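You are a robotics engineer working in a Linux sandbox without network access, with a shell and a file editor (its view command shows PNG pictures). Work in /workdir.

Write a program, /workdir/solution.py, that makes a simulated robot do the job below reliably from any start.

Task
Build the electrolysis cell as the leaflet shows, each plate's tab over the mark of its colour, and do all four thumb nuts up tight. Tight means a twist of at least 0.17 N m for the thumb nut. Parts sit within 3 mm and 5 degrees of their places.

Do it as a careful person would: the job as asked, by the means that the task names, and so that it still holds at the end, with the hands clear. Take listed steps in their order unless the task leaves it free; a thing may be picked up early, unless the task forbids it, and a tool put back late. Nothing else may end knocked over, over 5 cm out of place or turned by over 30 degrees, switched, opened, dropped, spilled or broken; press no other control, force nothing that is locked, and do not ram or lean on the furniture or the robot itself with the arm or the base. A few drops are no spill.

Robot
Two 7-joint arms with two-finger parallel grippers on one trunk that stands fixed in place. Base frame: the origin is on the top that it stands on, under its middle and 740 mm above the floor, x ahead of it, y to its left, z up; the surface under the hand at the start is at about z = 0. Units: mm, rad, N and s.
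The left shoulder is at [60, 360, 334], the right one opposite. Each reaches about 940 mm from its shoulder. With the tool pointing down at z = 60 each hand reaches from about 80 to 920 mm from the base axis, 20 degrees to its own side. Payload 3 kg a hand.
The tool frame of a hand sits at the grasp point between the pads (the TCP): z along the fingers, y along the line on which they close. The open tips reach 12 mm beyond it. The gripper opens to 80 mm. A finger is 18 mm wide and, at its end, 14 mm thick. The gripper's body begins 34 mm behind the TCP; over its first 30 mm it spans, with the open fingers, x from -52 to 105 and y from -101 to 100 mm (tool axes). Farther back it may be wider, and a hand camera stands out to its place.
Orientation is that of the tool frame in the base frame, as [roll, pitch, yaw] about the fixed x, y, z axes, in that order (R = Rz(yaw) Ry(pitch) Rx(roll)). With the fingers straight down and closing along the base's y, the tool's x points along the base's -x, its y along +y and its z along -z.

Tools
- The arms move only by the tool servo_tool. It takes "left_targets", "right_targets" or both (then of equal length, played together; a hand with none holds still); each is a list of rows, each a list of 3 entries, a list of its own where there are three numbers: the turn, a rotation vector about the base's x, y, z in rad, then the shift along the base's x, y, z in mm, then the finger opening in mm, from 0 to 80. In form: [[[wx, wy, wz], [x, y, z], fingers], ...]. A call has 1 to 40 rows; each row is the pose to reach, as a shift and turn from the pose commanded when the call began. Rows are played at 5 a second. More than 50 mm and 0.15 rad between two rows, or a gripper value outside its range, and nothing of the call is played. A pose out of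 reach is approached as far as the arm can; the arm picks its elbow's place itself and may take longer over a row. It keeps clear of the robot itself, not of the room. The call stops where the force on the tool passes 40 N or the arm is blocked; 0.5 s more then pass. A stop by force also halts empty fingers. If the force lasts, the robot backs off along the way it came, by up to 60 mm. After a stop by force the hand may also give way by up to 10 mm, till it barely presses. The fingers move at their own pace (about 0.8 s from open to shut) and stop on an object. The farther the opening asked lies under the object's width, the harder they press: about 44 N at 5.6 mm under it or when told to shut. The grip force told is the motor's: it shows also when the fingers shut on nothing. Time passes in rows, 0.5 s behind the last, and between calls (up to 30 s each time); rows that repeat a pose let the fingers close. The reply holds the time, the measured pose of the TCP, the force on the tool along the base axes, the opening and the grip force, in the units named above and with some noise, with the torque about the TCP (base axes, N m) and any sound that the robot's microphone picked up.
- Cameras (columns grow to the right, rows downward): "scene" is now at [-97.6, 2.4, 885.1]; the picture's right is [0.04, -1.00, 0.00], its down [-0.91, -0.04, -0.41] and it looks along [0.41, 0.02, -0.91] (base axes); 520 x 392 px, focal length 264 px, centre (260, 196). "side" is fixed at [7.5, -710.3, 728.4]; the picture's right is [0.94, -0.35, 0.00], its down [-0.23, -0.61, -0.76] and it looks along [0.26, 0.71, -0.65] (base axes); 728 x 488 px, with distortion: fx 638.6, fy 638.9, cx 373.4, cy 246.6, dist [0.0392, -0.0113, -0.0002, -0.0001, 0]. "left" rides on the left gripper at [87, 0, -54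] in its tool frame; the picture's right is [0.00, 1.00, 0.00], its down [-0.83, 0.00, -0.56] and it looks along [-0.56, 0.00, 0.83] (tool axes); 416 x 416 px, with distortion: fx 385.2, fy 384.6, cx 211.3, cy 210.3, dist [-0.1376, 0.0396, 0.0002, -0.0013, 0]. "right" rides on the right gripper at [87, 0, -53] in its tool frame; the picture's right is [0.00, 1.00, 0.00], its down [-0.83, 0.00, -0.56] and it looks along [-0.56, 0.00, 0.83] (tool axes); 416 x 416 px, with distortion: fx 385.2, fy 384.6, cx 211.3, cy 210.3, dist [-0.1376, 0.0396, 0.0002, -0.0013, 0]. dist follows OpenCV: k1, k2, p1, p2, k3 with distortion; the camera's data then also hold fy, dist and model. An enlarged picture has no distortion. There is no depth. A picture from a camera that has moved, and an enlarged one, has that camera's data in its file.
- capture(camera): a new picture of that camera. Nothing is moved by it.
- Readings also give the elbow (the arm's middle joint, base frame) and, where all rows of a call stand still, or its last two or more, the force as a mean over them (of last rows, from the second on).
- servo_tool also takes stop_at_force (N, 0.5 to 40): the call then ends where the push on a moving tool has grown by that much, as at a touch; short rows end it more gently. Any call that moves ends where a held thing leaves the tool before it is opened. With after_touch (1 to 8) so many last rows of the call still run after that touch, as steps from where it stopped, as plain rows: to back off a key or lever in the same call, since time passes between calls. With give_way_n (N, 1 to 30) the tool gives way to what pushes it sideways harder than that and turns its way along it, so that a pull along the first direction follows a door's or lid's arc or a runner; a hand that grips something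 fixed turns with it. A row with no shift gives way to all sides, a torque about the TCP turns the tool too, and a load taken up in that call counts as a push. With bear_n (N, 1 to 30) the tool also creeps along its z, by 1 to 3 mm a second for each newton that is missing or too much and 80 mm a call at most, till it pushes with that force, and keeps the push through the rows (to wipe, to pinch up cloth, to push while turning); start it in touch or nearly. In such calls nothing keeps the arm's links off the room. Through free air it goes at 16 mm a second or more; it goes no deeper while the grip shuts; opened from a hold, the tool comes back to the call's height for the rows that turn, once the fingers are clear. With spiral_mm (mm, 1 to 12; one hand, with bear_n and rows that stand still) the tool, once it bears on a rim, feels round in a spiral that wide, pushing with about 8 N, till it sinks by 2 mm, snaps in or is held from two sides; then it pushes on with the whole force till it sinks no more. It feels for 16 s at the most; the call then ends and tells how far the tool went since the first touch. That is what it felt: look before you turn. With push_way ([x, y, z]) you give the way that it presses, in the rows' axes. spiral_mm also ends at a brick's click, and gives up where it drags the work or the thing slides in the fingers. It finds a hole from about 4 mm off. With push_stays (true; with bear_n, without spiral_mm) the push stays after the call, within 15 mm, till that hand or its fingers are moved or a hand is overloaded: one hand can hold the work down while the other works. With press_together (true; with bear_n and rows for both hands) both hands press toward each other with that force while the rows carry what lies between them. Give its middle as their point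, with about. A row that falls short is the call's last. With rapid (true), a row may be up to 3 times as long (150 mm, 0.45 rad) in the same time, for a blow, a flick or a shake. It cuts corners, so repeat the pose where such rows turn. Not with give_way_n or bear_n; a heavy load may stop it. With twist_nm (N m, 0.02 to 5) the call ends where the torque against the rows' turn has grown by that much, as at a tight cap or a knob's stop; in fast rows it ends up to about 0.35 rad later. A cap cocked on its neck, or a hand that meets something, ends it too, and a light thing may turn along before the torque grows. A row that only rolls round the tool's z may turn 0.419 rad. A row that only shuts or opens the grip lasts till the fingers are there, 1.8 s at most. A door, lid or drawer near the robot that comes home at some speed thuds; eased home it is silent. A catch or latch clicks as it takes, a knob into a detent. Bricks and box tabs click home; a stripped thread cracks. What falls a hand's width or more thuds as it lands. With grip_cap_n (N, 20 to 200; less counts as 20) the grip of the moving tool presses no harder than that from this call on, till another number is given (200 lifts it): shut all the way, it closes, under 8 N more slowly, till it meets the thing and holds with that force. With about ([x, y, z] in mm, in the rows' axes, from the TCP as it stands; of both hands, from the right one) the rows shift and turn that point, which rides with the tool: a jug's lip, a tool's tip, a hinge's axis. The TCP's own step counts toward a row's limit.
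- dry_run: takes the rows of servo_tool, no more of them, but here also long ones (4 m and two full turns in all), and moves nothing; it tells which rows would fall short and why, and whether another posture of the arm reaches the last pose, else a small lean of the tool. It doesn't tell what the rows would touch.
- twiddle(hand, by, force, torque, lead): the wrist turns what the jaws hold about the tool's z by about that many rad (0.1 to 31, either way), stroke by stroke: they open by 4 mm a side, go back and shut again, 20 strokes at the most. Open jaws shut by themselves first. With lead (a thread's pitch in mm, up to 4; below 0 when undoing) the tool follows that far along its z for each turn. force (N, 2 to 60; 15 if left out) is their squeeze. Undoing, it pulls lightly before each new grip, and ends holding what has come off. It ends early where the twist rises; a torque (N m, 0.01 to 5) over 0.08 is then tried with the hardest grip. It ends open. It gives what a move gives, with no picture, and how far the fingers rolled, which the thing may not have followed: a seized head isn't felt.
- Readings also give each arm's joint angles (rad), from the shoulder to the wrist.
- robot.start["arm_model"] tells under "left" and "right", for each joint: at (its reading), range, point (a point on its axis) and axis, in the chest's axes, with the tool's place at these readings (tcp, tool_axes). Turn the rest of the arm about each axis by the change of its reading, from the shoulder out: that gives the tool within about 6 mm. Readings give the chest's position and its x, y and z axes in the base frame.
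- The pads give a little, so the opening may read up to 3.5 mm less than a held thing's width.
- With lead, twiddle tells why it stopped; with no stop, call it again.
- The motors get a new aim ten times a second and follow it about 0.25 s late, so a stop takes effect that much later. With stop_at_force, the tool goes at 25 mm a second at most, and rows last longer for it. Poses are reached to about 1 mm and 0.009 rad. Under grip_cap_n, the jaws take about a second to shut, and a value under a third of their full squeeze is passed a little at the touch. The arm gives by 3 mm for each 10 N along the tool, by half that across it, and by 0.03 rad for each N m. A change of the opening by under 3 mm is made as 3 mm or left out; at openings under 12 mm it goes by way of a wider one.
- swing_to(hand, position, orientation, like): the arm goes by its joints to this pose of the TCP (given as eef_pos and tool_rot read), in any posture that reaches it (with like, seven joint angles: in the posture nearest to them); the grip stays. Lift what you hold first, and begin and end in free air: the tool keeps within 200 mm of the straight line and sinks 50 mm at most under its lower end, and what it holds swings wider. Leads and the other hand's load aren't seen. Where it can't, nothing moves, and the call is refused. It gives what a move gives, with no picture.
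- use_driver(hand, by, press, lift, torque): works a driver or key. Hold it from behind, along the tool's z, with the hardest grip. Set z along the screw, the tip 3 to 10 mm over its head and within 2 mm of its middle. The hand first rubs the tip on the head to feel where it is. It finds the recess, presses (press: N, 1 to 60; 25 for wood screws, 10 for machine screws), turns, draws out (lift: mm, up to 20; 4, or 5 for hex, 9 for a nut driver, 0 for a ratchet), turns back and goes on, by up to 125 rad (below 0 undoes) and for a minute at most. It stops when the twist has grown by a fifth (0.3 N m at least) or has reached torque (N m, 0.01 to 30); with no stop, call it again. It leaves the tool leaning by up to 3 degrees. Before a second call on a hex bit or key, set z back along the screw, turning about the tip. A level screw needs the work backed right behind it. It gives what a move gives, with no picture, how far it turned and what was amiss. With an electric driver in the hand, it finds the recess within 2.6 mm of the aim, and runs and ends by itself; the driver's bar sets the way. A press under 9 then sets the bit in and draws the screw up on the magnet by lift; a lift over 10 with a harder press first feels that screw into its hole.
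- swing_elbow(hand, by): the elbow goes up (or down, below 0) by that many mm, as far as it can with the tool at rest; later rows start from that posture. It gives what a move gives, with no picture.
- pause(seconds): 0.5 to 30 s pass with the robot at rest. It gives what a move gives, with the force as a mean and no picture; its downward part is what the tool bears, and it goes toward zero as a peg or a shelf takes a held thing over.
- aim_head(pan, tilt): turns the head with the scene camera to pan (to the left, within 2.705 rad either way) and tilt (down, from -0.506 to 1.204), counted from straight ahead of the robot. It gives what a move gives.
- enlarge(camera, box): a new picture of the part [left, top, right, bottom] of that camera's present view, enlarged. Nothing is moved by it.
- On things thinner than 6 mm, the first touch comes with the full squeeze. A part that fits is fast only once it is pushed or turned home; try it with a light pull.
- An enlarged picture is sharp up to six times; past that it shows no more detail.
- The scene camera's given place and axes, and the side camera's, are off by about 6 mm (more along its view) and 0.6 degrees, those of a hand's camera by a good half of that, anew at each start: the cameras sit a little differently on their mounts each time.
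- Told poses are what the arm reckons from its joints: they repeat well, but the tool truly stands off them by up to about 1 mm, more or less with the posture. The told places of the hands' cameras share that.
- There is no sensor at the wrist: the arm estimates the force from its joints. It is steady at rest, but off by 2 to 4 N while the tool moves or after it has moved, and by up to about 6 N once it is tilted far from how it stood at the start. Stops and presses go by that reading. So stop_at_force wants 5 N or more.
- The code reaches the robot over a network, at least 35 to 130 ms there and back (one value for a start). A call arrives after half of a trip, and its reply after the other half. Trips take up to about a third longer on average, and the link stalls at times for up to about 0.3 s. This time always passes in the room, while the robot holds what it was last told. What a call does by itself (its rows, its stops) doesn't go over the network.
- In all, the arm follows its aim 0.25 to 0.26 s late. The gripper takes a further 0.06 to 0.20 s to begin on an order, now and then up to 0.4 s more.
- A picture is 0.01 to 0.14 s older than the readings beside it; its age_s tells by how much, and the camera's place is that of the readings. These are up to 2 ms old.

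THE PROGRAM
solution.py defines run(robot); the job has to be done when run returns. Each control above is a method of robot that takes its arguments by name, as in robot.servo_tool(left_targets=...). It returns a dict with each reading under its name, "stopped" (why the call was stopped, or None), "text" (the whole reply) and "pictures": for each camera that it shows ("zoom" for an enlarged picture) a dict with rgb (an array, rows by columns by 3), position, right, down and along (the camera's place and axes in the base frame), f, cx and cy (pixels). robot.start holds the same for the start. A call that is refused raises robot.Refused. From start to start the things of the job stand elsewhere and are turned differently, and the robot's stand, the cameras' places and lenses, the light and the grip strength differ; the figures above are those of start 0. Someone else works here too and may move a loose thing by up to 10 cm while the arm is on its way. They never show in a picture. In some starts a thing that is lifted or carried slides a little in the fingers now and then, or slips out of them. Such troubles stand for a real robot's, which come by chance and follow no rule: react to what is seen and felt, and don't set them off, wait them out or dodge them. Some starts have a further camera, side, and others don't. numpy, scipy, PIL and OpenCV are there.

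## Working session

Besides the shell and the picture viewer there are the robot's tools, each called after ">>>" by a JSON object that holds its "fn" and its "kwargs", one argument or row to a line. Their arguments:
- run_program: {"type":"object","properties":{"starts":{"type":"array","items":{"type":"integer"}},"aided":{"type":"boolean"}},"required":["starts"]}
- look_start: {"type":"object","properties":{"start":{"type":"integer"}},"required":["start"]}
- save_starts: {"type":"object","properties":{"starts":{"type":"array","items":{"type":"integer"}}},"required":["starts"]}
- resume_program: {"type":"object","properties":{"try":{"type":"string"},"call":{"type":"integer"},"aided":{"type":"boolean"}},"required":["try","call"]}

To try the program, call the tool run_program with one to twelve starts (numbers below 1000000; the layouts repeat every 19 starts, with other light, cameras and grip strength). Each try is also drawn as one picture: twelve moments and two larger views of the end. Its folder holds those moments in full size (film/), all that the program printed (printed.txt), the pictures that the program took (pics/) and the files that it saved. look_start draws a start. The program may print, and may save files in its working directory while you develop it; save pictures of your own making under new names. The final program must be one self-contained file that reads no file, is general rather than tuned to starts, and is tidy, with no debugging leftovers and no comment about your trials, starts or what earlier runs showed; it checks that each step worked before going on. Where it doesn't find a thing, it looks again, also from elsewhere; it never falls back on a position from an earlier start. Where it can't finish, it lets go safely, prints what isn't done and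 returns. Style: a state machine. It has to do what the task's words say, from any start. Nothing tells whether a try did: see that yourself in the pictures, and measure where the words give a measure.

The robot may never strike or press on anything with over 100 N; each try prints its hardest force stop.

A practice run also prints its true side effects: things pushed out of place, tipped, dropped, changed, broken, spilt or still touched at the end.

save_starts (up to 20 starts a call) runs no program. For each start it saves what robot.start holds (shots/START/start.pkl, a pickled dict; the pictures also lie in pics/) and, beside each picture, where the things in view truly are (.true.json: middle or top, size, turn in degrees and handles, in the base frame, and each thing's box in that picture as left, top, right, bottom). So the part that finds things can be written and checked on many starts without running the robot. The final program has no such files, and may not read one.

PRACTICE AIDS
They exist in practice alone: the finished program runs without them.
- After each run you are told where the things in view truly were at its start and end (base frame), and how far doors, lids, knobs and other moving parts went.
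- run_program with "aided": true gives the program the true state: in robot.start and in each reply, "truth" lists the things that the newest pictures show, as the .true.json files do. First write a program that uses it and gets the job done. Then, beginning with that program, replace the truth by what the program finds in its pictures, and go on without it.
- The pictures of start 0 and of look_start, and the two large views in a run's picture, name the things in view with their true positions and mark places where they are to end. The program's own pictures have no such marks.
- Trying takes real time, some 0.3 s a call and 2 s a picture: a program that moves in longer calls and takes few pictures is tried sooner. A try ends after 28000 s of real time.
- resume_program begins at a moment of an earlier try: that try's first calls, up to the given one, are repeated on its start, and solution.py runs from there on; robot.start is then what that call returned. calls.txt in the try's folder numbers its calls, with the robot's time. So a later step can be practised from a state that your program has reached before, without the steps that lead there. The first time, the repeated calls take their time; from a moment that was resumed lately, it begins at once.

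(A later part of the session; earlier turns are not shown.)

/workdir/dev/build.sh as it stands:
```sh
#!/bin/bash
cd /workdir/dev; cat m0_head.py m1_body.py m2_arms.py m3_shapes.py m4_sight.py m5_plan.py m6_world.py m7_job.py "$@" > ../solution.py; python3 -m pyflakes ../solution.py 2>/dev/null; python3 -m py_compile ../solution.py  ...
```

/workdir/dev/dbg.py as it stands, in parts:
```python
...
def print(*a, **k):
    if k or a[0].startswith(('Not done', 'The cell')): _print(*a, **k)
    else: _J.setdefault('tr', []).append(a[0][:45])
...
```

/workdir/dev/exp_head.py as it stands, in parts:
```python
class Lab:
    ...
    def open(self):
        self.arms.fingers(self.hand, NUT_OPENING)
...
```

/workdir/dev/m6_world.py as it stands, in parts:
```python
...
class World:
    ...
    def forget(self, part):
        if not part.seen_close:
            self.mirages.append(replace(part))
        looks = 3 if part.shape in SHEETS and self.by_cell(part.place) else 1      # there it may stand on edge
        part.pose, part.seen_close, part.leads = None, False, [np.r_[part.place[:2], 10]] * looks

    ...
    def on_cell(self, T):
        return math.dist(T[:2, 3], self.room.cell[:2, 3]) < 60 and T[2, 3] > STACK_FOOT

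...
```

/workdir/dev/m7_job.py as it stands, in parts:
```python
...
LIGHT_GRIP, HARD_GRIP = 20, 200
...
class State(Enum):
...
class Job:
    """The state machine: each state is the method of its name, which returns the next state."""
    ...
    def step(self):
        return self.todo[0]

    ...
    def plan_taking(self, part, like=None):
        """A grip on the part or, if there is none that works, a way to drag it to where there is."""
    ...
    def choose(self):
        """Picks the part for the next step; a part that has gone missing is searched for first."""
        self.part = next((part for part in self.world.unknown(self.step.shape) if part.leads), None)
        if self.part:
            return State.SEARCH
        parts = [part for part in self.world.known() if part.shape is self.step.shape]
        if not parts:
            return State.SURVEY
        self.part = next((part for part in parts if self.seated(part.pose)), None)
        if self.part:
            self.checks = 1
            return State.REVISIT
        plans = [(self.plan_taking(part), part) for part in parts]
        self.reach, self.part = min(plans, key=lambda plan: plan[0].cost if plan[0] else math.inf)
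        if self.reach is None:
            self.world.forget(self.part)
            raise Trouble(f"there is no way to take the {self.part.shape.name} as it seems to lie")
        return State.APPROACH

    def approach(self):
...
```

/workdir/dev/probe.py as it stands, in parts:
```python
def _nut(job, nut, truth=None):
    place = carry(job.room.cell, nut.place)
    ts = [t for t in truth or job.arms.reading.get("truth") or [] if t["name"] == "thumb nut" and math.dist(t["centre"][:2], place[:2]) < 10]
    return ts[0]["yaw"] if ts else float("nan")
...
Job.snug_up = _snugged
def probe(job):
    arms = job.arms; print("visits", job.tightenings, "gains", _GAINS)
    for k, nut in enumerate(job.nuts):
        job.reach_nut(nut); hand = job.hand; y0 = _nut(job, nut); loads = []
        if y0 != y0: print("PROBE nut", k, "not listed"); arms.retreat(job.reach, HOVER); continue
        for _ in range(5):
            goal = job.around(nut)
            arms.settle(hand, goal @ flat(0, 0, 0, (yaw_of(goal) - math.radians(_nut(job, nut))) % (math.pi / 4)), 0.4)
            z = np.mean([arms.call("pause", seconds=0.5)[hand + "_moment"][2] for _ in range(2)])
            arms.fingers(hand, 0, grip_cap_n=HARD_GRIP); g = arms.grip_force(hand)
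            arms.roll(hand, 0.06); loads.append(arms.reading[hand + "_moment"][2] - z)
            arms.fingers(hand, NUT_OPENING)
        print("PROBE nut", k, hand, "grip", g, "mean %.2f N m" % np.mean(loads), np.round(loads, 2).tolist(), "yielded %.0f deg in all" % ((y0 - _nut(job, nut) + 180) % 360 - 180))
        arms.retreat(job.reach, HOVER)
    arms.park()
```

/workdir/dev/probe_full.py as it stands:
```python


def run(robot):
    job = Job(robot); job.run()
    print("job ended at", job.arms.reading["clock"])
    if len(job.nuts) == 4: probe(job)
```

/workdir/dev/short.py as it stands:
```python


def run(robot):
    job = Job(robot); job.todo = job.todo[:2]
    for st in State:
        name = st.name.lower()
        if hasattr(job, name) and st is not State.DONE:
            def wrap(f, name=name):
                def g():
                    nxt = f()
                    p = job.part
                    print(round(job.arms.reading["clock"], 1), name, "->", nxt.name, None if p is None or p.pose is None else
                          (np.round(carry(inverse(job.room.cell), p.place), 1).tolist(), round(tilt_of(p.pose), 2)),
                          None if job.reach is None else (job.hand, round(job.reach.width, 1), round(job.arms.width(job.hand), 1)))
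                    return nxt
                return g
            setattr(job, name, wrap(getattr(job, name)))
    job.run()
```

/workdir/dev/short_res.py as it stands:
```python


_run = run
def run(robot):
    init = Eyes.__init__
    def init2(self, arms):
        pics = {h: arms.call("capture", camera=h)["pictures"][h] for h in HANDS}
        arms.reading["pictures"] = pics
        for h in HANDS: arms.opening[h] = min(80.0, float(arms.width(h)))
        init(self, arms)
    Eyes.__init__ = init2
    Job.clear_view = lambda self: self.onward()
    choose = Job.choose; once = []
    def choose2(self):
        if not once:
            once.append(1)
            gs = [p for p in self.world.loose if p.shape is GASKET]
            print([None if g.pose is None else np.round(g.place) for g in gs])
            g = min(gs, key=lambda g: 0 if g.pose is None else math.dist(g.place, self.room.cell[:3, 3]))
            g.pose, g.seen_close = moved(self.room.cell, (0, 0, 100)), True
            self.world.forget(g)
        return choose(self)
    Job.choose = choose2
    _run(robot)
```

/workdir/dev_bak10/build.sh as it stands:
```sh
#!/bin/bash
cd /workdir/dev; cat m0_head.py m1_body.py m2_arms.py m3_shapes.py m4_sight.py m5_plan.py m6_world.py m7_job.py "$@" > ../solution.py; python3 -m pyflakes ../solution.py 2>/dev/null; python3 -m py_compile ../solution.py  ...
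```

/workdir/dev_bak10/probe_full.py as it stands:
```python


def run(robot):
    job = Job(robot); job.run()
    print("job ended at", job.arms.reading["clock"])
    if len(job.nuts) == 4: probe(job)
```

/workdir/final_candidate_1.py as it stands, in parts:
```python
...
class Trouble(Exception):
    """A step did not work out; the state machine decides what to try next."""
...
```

View /workdir/runs/060_start86/film.png

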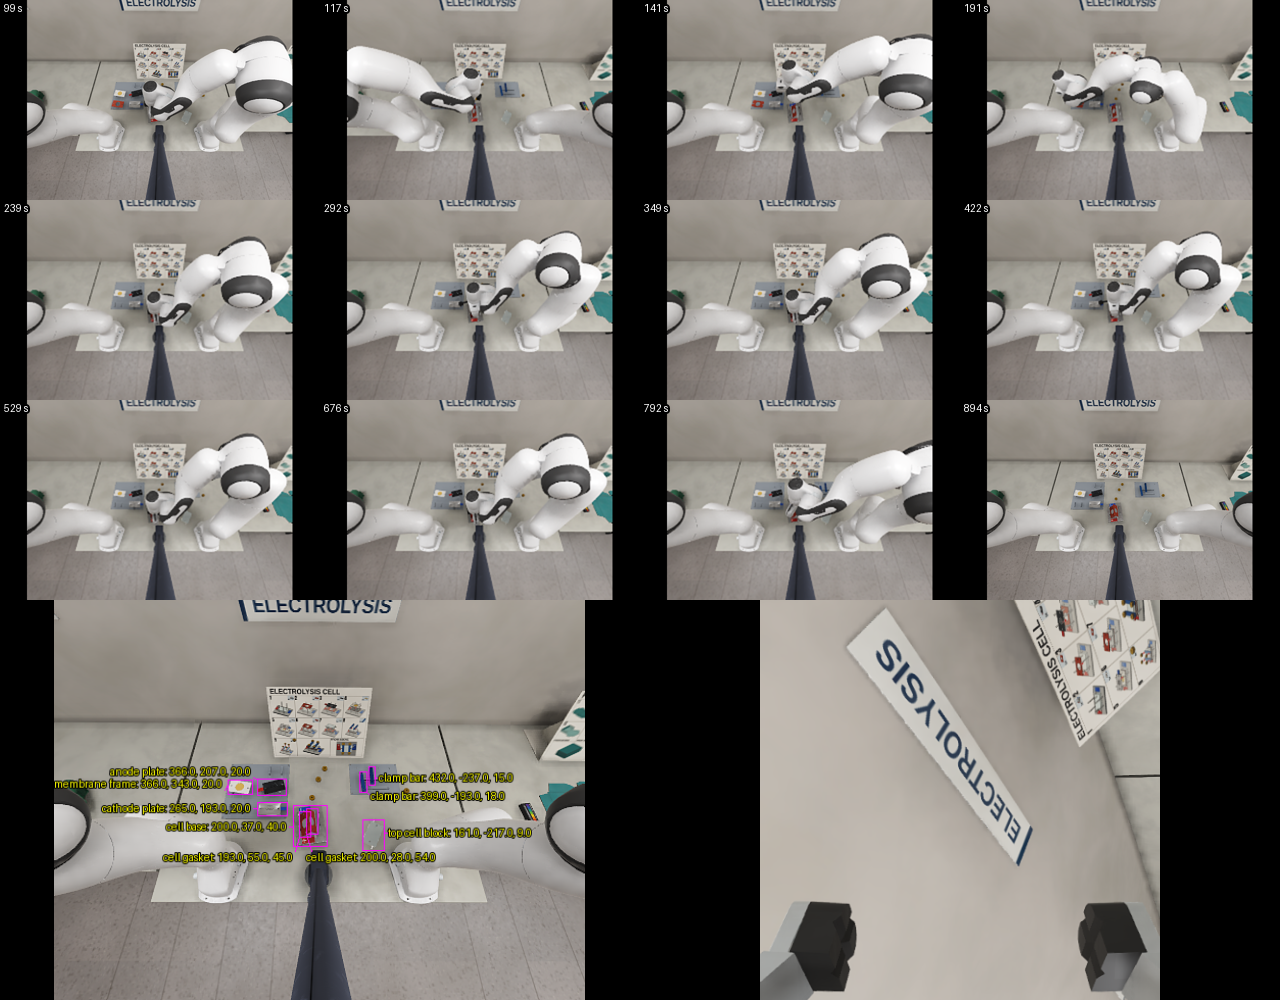

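```bash
cd /workdir; python3 - <<'E'
import cv2, numpy as np
ims=[]
for n in ('138','142','145','477','481','484','488','497','507','510','514','532'):
    im=cv2.imread(f'runs/060_start86/pics/{n}_right.png'); cv2.putText(im,n,(5,20),0,0.7,(0,255,255),2); ims.append(im)
cv2.imwrite('v/a.png',np.vstack([np.hstack(ims[:4]),np.hstack(ims[4:8]),np.hstack(ims[8:])]))
E
```

```text
(no output)
```

View /workdir/v/a.png

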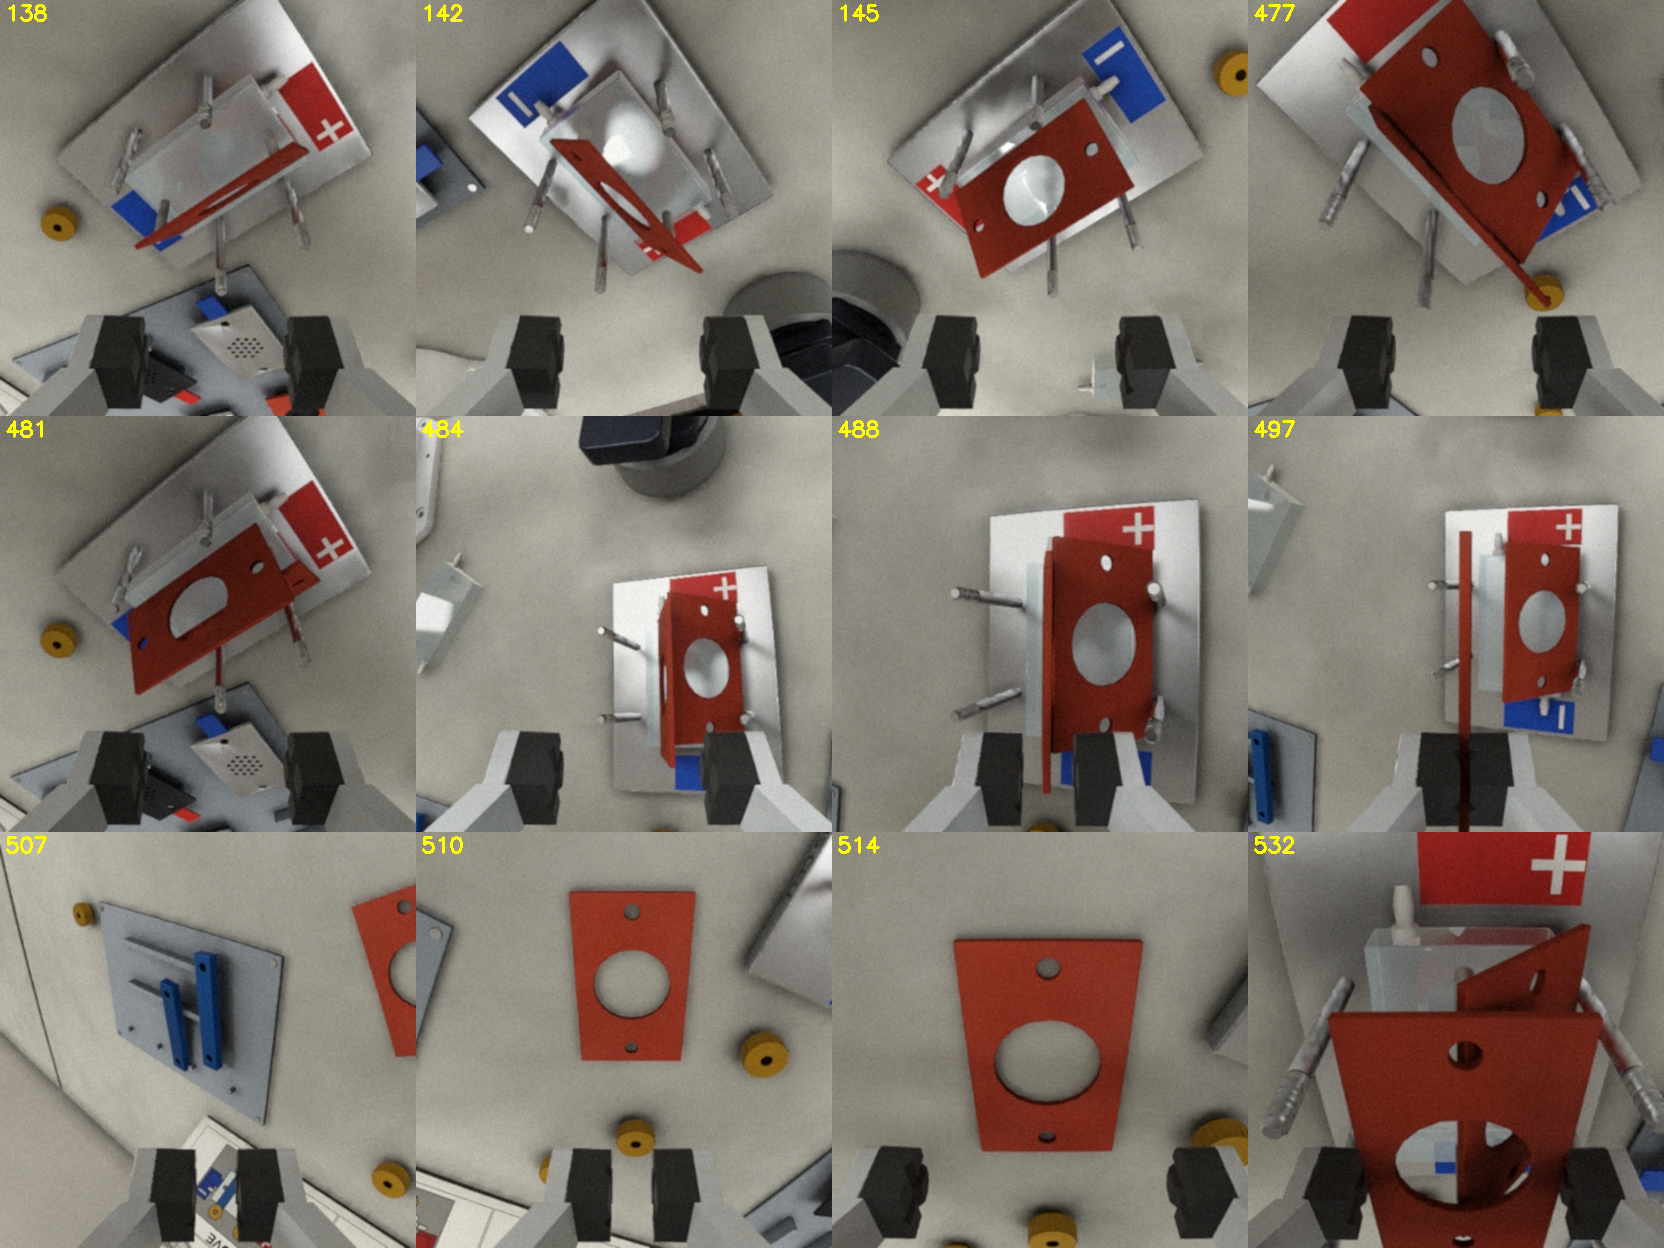

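```bash
cd /workdir; python3 - <<'E'
def sub(p,a,b):
    s=open(p).read(); assert s.count(a)==1,(p,a,s.count(a)); open(p,'w').write(s.replace(a,b))
sub('dev/m6_world.py','looks = 3 if','looks = 4 if')
sub('dev/m7_job.py','''        plans = [(self.plan_taking(part), part) for part in parts]
        self.reach, self.part = min(plans, key=lambda plan: plan[0].cost if plan[0] else math.inf)
        if self.reach is None:
            self.world.forget(self.part)
            raise Trouble(f"there is no way to take the {self.part.shape.name} as it seems to lie")
        return State.APPROACH
''','''        plans = [(plan, part) for part in parts if (plan := self.plan_taking(part))]
        if not plans:
            self.world.forget(parts[0])
            raise Trouble(f"there is no way to take the {self.step.shape.name} as it seems to lie")
        in_the_way = [(plan, part) for plan, part in plans if part.seen_close and self.world.on_cell(part.pose)]
        self.reach, self.part = min(in_the_way or plans, key=lambda entry: entry[0].cost)
        return State.APPROACH
''')
E
grep -n "self.reach" dev/m7_job.py | sed -n 1,12p; python3 --version; grep -n ":=" final_candidate_1.py | head -3; dev/build.sh short.py short_res.py
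```

```text
63:        self.reach = None       # the plan that a hand is following
77:        return self.reach.hand
169:        self.reach = self.planner.lookout(point, distance)
170:        if self.reach:
171:            self.arms.engage(self.hand, self.reach.high)
172:        return self.reach is not None
221:        self.reach, self.part = min(in_the_way or plans, key=lambda entry: entry[0].cost)
227:            self.arms.engage(self.hand, self.reach.high)
229:            earlier, self.reach = self.reach, self.plan_taking(self.part, self.reach)
230:            if self.reach is None:
232:            if not self.reach.alike(earlier):
234:            self.arms.fingers(self.hand, self.reach.opening)
Python 3.13.15
2574 ../solution.py
```

```bash
cd /workdir; python3 - <<'E'
p='dev/m7_job.py'; s=open(p).read()
a=s.index('        plans = [(plan, part) for part in parts if (plan :='); b=s.index('        return State.APPROACH\n')
s=s[:a]+'''        plans = [(self.plan_taking(part), part) for part in parts]
        in_the_way = [(plan, part) for plan, part in plans if plan and self.world.on_cell(part.pose)]
        self.reach, self.part = min(in_the_way or plans, key=lambda plan: plan[0].cost if plan[0] else math.inf)
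        if self.reach is None:
            self.world.forget(self.part)
            raise Trouble(f"there is no way to take the {self.part.shape.name} as it seems to lie")
'''+s[b:]
s=s.replace('''"""Picks the part for the next step; a part that has gone missing is searched for first."""''','''"""Picks the part for the next step: first a missing one is searched for, and one on the cell is taken."""''')
open(p,'w').write(s)
E
dev/build.sh short.py short_res.py
```

```text
2574 ../solution.py
```

>>> {"fn": "resume_program", "kwargs": {
  "try": "057_start86",
  "call": 66,
  "aided": true
}}

```text
start 86: the program ran to its end; ended at 326 s after 153 calls; force stops 0; side effects: none; picture: runs/061_start86/film.png
truly, at the start (base frame, mm): cell base middle [200.0, 37.0, 40.0], turned 8.0 degrees; cell gasket middle [267.0, 345.0, 20.0], turned -98.0 degrees; anode plate middle [366.0, 207.0, 20.0], turned -74.0 degrees; membrane frame middle [366.0, 343.0, 20.0], turned -99.0 degrees; cathode plate middle [265.0, 193.0, 20.0], turned -90.0 degrees; cell gasket middle [468.0, 192.0, 20.0], turned -88.0 degrees; top cell block middle [161.0, -217.0, 9.0], turned -27.0 degrees; clamp bar middle [399.0, -193.0, 18.0], turned -85.0 degrees; clamp bar middle [432.0, -237.0, 15.0], turned -93.0 degrees; thumb nut middle [468.0, -27.0, 8.0], turned 45.0 degrees; thumb nut middle [356.0, -384.0, 8.0], turned 20.0 degrees; thumb nut middle [320.0, 29.0, 8.0], turned 148.0 degrees; thumb nut middle [411.0, 2.0, 8.0], turned -5.0 degrees; leaflet middle [629.0, 0.0, 133.0], turned -90.0 degrees
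truly, at the end (base frame, mm): cell base middle [200.0, 37.0, 40.0], turned 8.0 degrees; cell gasket middle [267.0, 345.0, 20.0], turned -98.0 degrees; anode plate middle [188.0, 35.0, 35.0], turned 7.0 degrees; membrane frame middle [366.0, 343.0, 20.0], turned -99.0 degrees; cathode plate middle [265.0, 193.0, 20.0], turned -90.0 degrees; cell gasket middle [200.0, 37.0, 32.0], turned 8.0 degrees; top cell block middle [161.0, -217.0, 9.0], turned -27.0 degrees; clamp bar middle [399.0, -193.0, 18.0], turned -85.0 degrees; clamp bar middle [432.0, -237.0, 15.0], turned -93.0 degrees; thumb nut middle [468.0, -27.0, 8.0], turned 45.0 degrees; thumb nut middle [356.0, -384.0, 8.0], turned 20.0 degrees; thumb nut middle [320.0, 29.0, 8.0], turned 148.0 degrees; thumb nut middle [411.0, 2.0, 8.0], turned -5.0 degrees
99.3 clear_view -> FIND_CELL None None
104.9 find_cell -> CALIBRATE None None
123.7 calibrate -> CALIBRATE None None
144.2 calibrate -> INSPECT None None
155.8 inspect -> INSPECT None ('right', 0.0, 36.9)
160.9 inspect -> CHOOSE None ('right', 0.0, 36.9)
[array([193.,  42.,  58.]), array([275., 353.,   5.])]
160.9 choose -> SEARCH None ('right', 0.0, 36.9)
165.9 search -> CHOOSE None ('right', 0.0, 36.9)
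165.9 choose -> SEARCH None ('right', 0.0, 36.9)
174.0 search -> CHOOSE None ('right', 0.0, 36.9)
174.0 choose -> SEARCH None ('right', 0.0, 36.9)
181.6 search -> CHOOSE ([-4.0, 5.8, 52.4], 0.99) ('right', 0.0, 36.9)
181.6 choose -> APPROACH ([-4.0, 5.8, 52.4], 0.99) ('left', np.float64(3.0), 80.1)
201.9 approach -> GRIP ([-3.6, 6.8, 53.9], 0.98) ('left', np.float64(3.0), 13.5)
216.8 grip -> CARRY ([-3.6, 6.8, 53.9], 0.98) ('left', np.float64(3.0), 2.3)
217.8 carry -> SET_DOWN ([-3.6, 6.8, 53.9], 0.98) ('left', np.float64(3.0), 2.3)
233.4 set_down -> CHOOSE ([147.6, -143.0, 1.5], 0.0) ('left', np.float64(3.0), 11.4)
233.4 choose -> APPROACH ([147.6, -143.0, 1.5], 0.0) ('left', np.float64(56.0), 11.4)
246.7 approach -> GRIP ([147.3, -142.3, 1.5], 0.0) ('left', np.float64(56.0), 66.3)
259.1 grip -> CARRY ([147.3, -142.3, 1.5], 0.0) ('left', np.float64(56.0), 52.5)
262.4 carry -> ALIGN ([147.3, -142.3, 1.5], 0.0) ('left', np.float64(56.0), 52.5)
267.7 align -> INSERT ([147.5, -142.9, 1.5], 0.0) ('left', np.float64(56.0), 52.5)
277.1 insert -> CHECK ([0.0, 0.0, 31.5], 0.0) ('left', np.float64(56.0), 64.0)
278.2 check -> CHOOSE None ('left', np.float64(56.0), 64.0)
278.2 choose -> APPROACH ([191.4, 134.7, 19.5], 0.0) ('left', np.float64(56.0), 64.0)
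288.2 approach -> GRIP ([189.1, 133.6, 19.3], 0.0) ('left', np.float64(56.0), 67.1)
300.2 grip -> CARRY ([189.1, 133.6, 19.3], 0.0) ('left', np.float64(56.0), 55.4)
305.2 carry -> ALIGN ([189.1, 133.6, 19.3], 0.0) ('left', np.float64(56.0), 55.4)
310.5 align -> INSERT ([188.2, 134.6, 19.3], 0.0) ('left', np.float64(56.0), 55.4)
318.6 insert -> CHECK ([-0.0, -0.0, 34.5], 0.0) ('left', np.float64(56.0), 64.2)
319.6 check -> FINISH None ('left', np.float64(56.0), 64.2)
325.5 finish -> DONE None ('left', np.float64(56.0), 64.2)
Not done: thumb nuts not all tight
```

```bash
cd /workdir; python3 - <<'E'
p='dev/probe.py'; s=open(p).read()
a=s.index('_snug = '); b=s.index('def probe(')
s=s[:a]+'''_stroke = Job.stroke; _GAINS = []
def _stroked(self, nut, angle, squeeze, steps=1):
    a = _nut(self, nut); out = _stroke(self, nut, angle, squeeze, steps)
    if squeeze == HARD_GRIP:
        g = (a - _nut(self, nut) + 30) % 360 - 30
        _GAINS.append("%d%s%.0f" % ([n is nut for n in self.nuts].index(True), "B" if steps == 1 else ":", g))
    return out
Job.stroke = _stroked
'''+s[b:]
s=s.replace('"gains", _GAINS)','"gains", " ".join(_GAINS))')
open(p,'w').write(s)
E
grep -h "^PROBE nut 0" runs/057_*/printed.txt | cut -c1-40; ls runs/044_start77; grep -m3 -i "grip" runs/044_start77/log.txt | cut -c1-250; tail -5 runs/044_start77/log.txt | cut -c1-250
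```

```text
PROBE nut 0 right grip 22.6 mean 0.27 N 
PROBE nut 0 left grip 25.9 mean 0.35 N m
PROBE nut 0 right grip 22.4 mean 0.26 N 
PROBE nut 0 right grip 21.1 mean 0.33 N 
PROBE nut 0 left grip 27.9 mean 0.40 N m
PROBE nut 0 right grip 31.9 mean 0.42 N 
PROBE nut 0 left grip 23.0 mean 0.24 N m
PROBE nut 0 right grip 21.5 mean 0.27 N 
PROBE nut 0 right grip 24.1 mean 0.25 N 
PROBE nut 0 left grip 22.9 mean 0.24 N m
PROBE nut 0 right grip 21.8 mean 0.22 N 
calls.txt
film
film.png
log.txt
pics
printed.txt
solution.py
views.pkl
GRIP gasket 0
  #57 95.7 servo r {'grip_cap_n': 20} [276.  344.3  23.6] y-83 t0 w 52.4 g 17.9 F [1.0, -0.3, -0.2] Mz 0.03  
GRIP anode plate 1
  #1265 1548.2 servo l  [224.3 -34.7 175.8] y130 t0 w 32.4 g 0.1 F [-2.5, -1.9, 2.5] Mz 0.1  
FINISH  12
  #1266 1549.4 swing l  [315.3 -34.6 236.8] y130 t0 w 32.4 g 0.1 F [-1.2, -0.4, 1.9] Mz -0.02  
  #1267 1552.7 swing l  [433.1 244.  821. ] y112 t34 w 32.4 g 0.0 F [0.7, -2.8, 4.0] Mz -0.05  
END 1552.7 ['GRIP: the part slipped out of the fingers']
```

```bash
cd /workdir; python3 - <<'E'
import glob,re
res={}
for p in glob.glob('runs/*/log.txt'):
    s=int(p.split('start')[1].split('/')[0]); g=[float(x) for x in re.findall(r"'grip_cap_n': 200\}.* g ([\d.]+) ",open(p).read())]
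    if g: res[s]=sorted(g)[len(g)//2]
print(sorted(((v,k) for k,v in res.items())))
E
dev/build.sh probe.py probe_full.py
```

```text
[(21.1, 57), (22.0, 75), (22.1, 43), (22.1, 94), (22.9, 91), (23.2, 21), (23.2, 72), (23.9, 86), (24.1, 82), (26.1, 39), (26.9, 81), (27.0, 93), (28.0, 44), (28.0, 58), (28.0, 92), (28.1, 90), (29.0, 4), (29.1, 18), (31.0, 13), (31.2, 78), (32.0, 71), (32.1, 68), (32.2, 66), (34.9, 25), (35.1, 20), (35.1, 113), (35.9, 41), (35.9, 83), (36.9, 40), (37.0, 98), (38.0, 67), (38.0, 84), (38.9, 87), (39.0, 17), (39.1, 88), (40.1, 61), (40.8, 73), (41.0, 89), (41.1, 50), (41.9, 65), (41.9, 77), (42.0, 24), (42.0, 99), (42.1, 15), (42.1, 76), (43.0, 22), (43.0, 79), (44.0, 0), (44.0, 74), (44.1, 45), (44.1, 85), (44.2, 70)]
2567 ../solution.py
```

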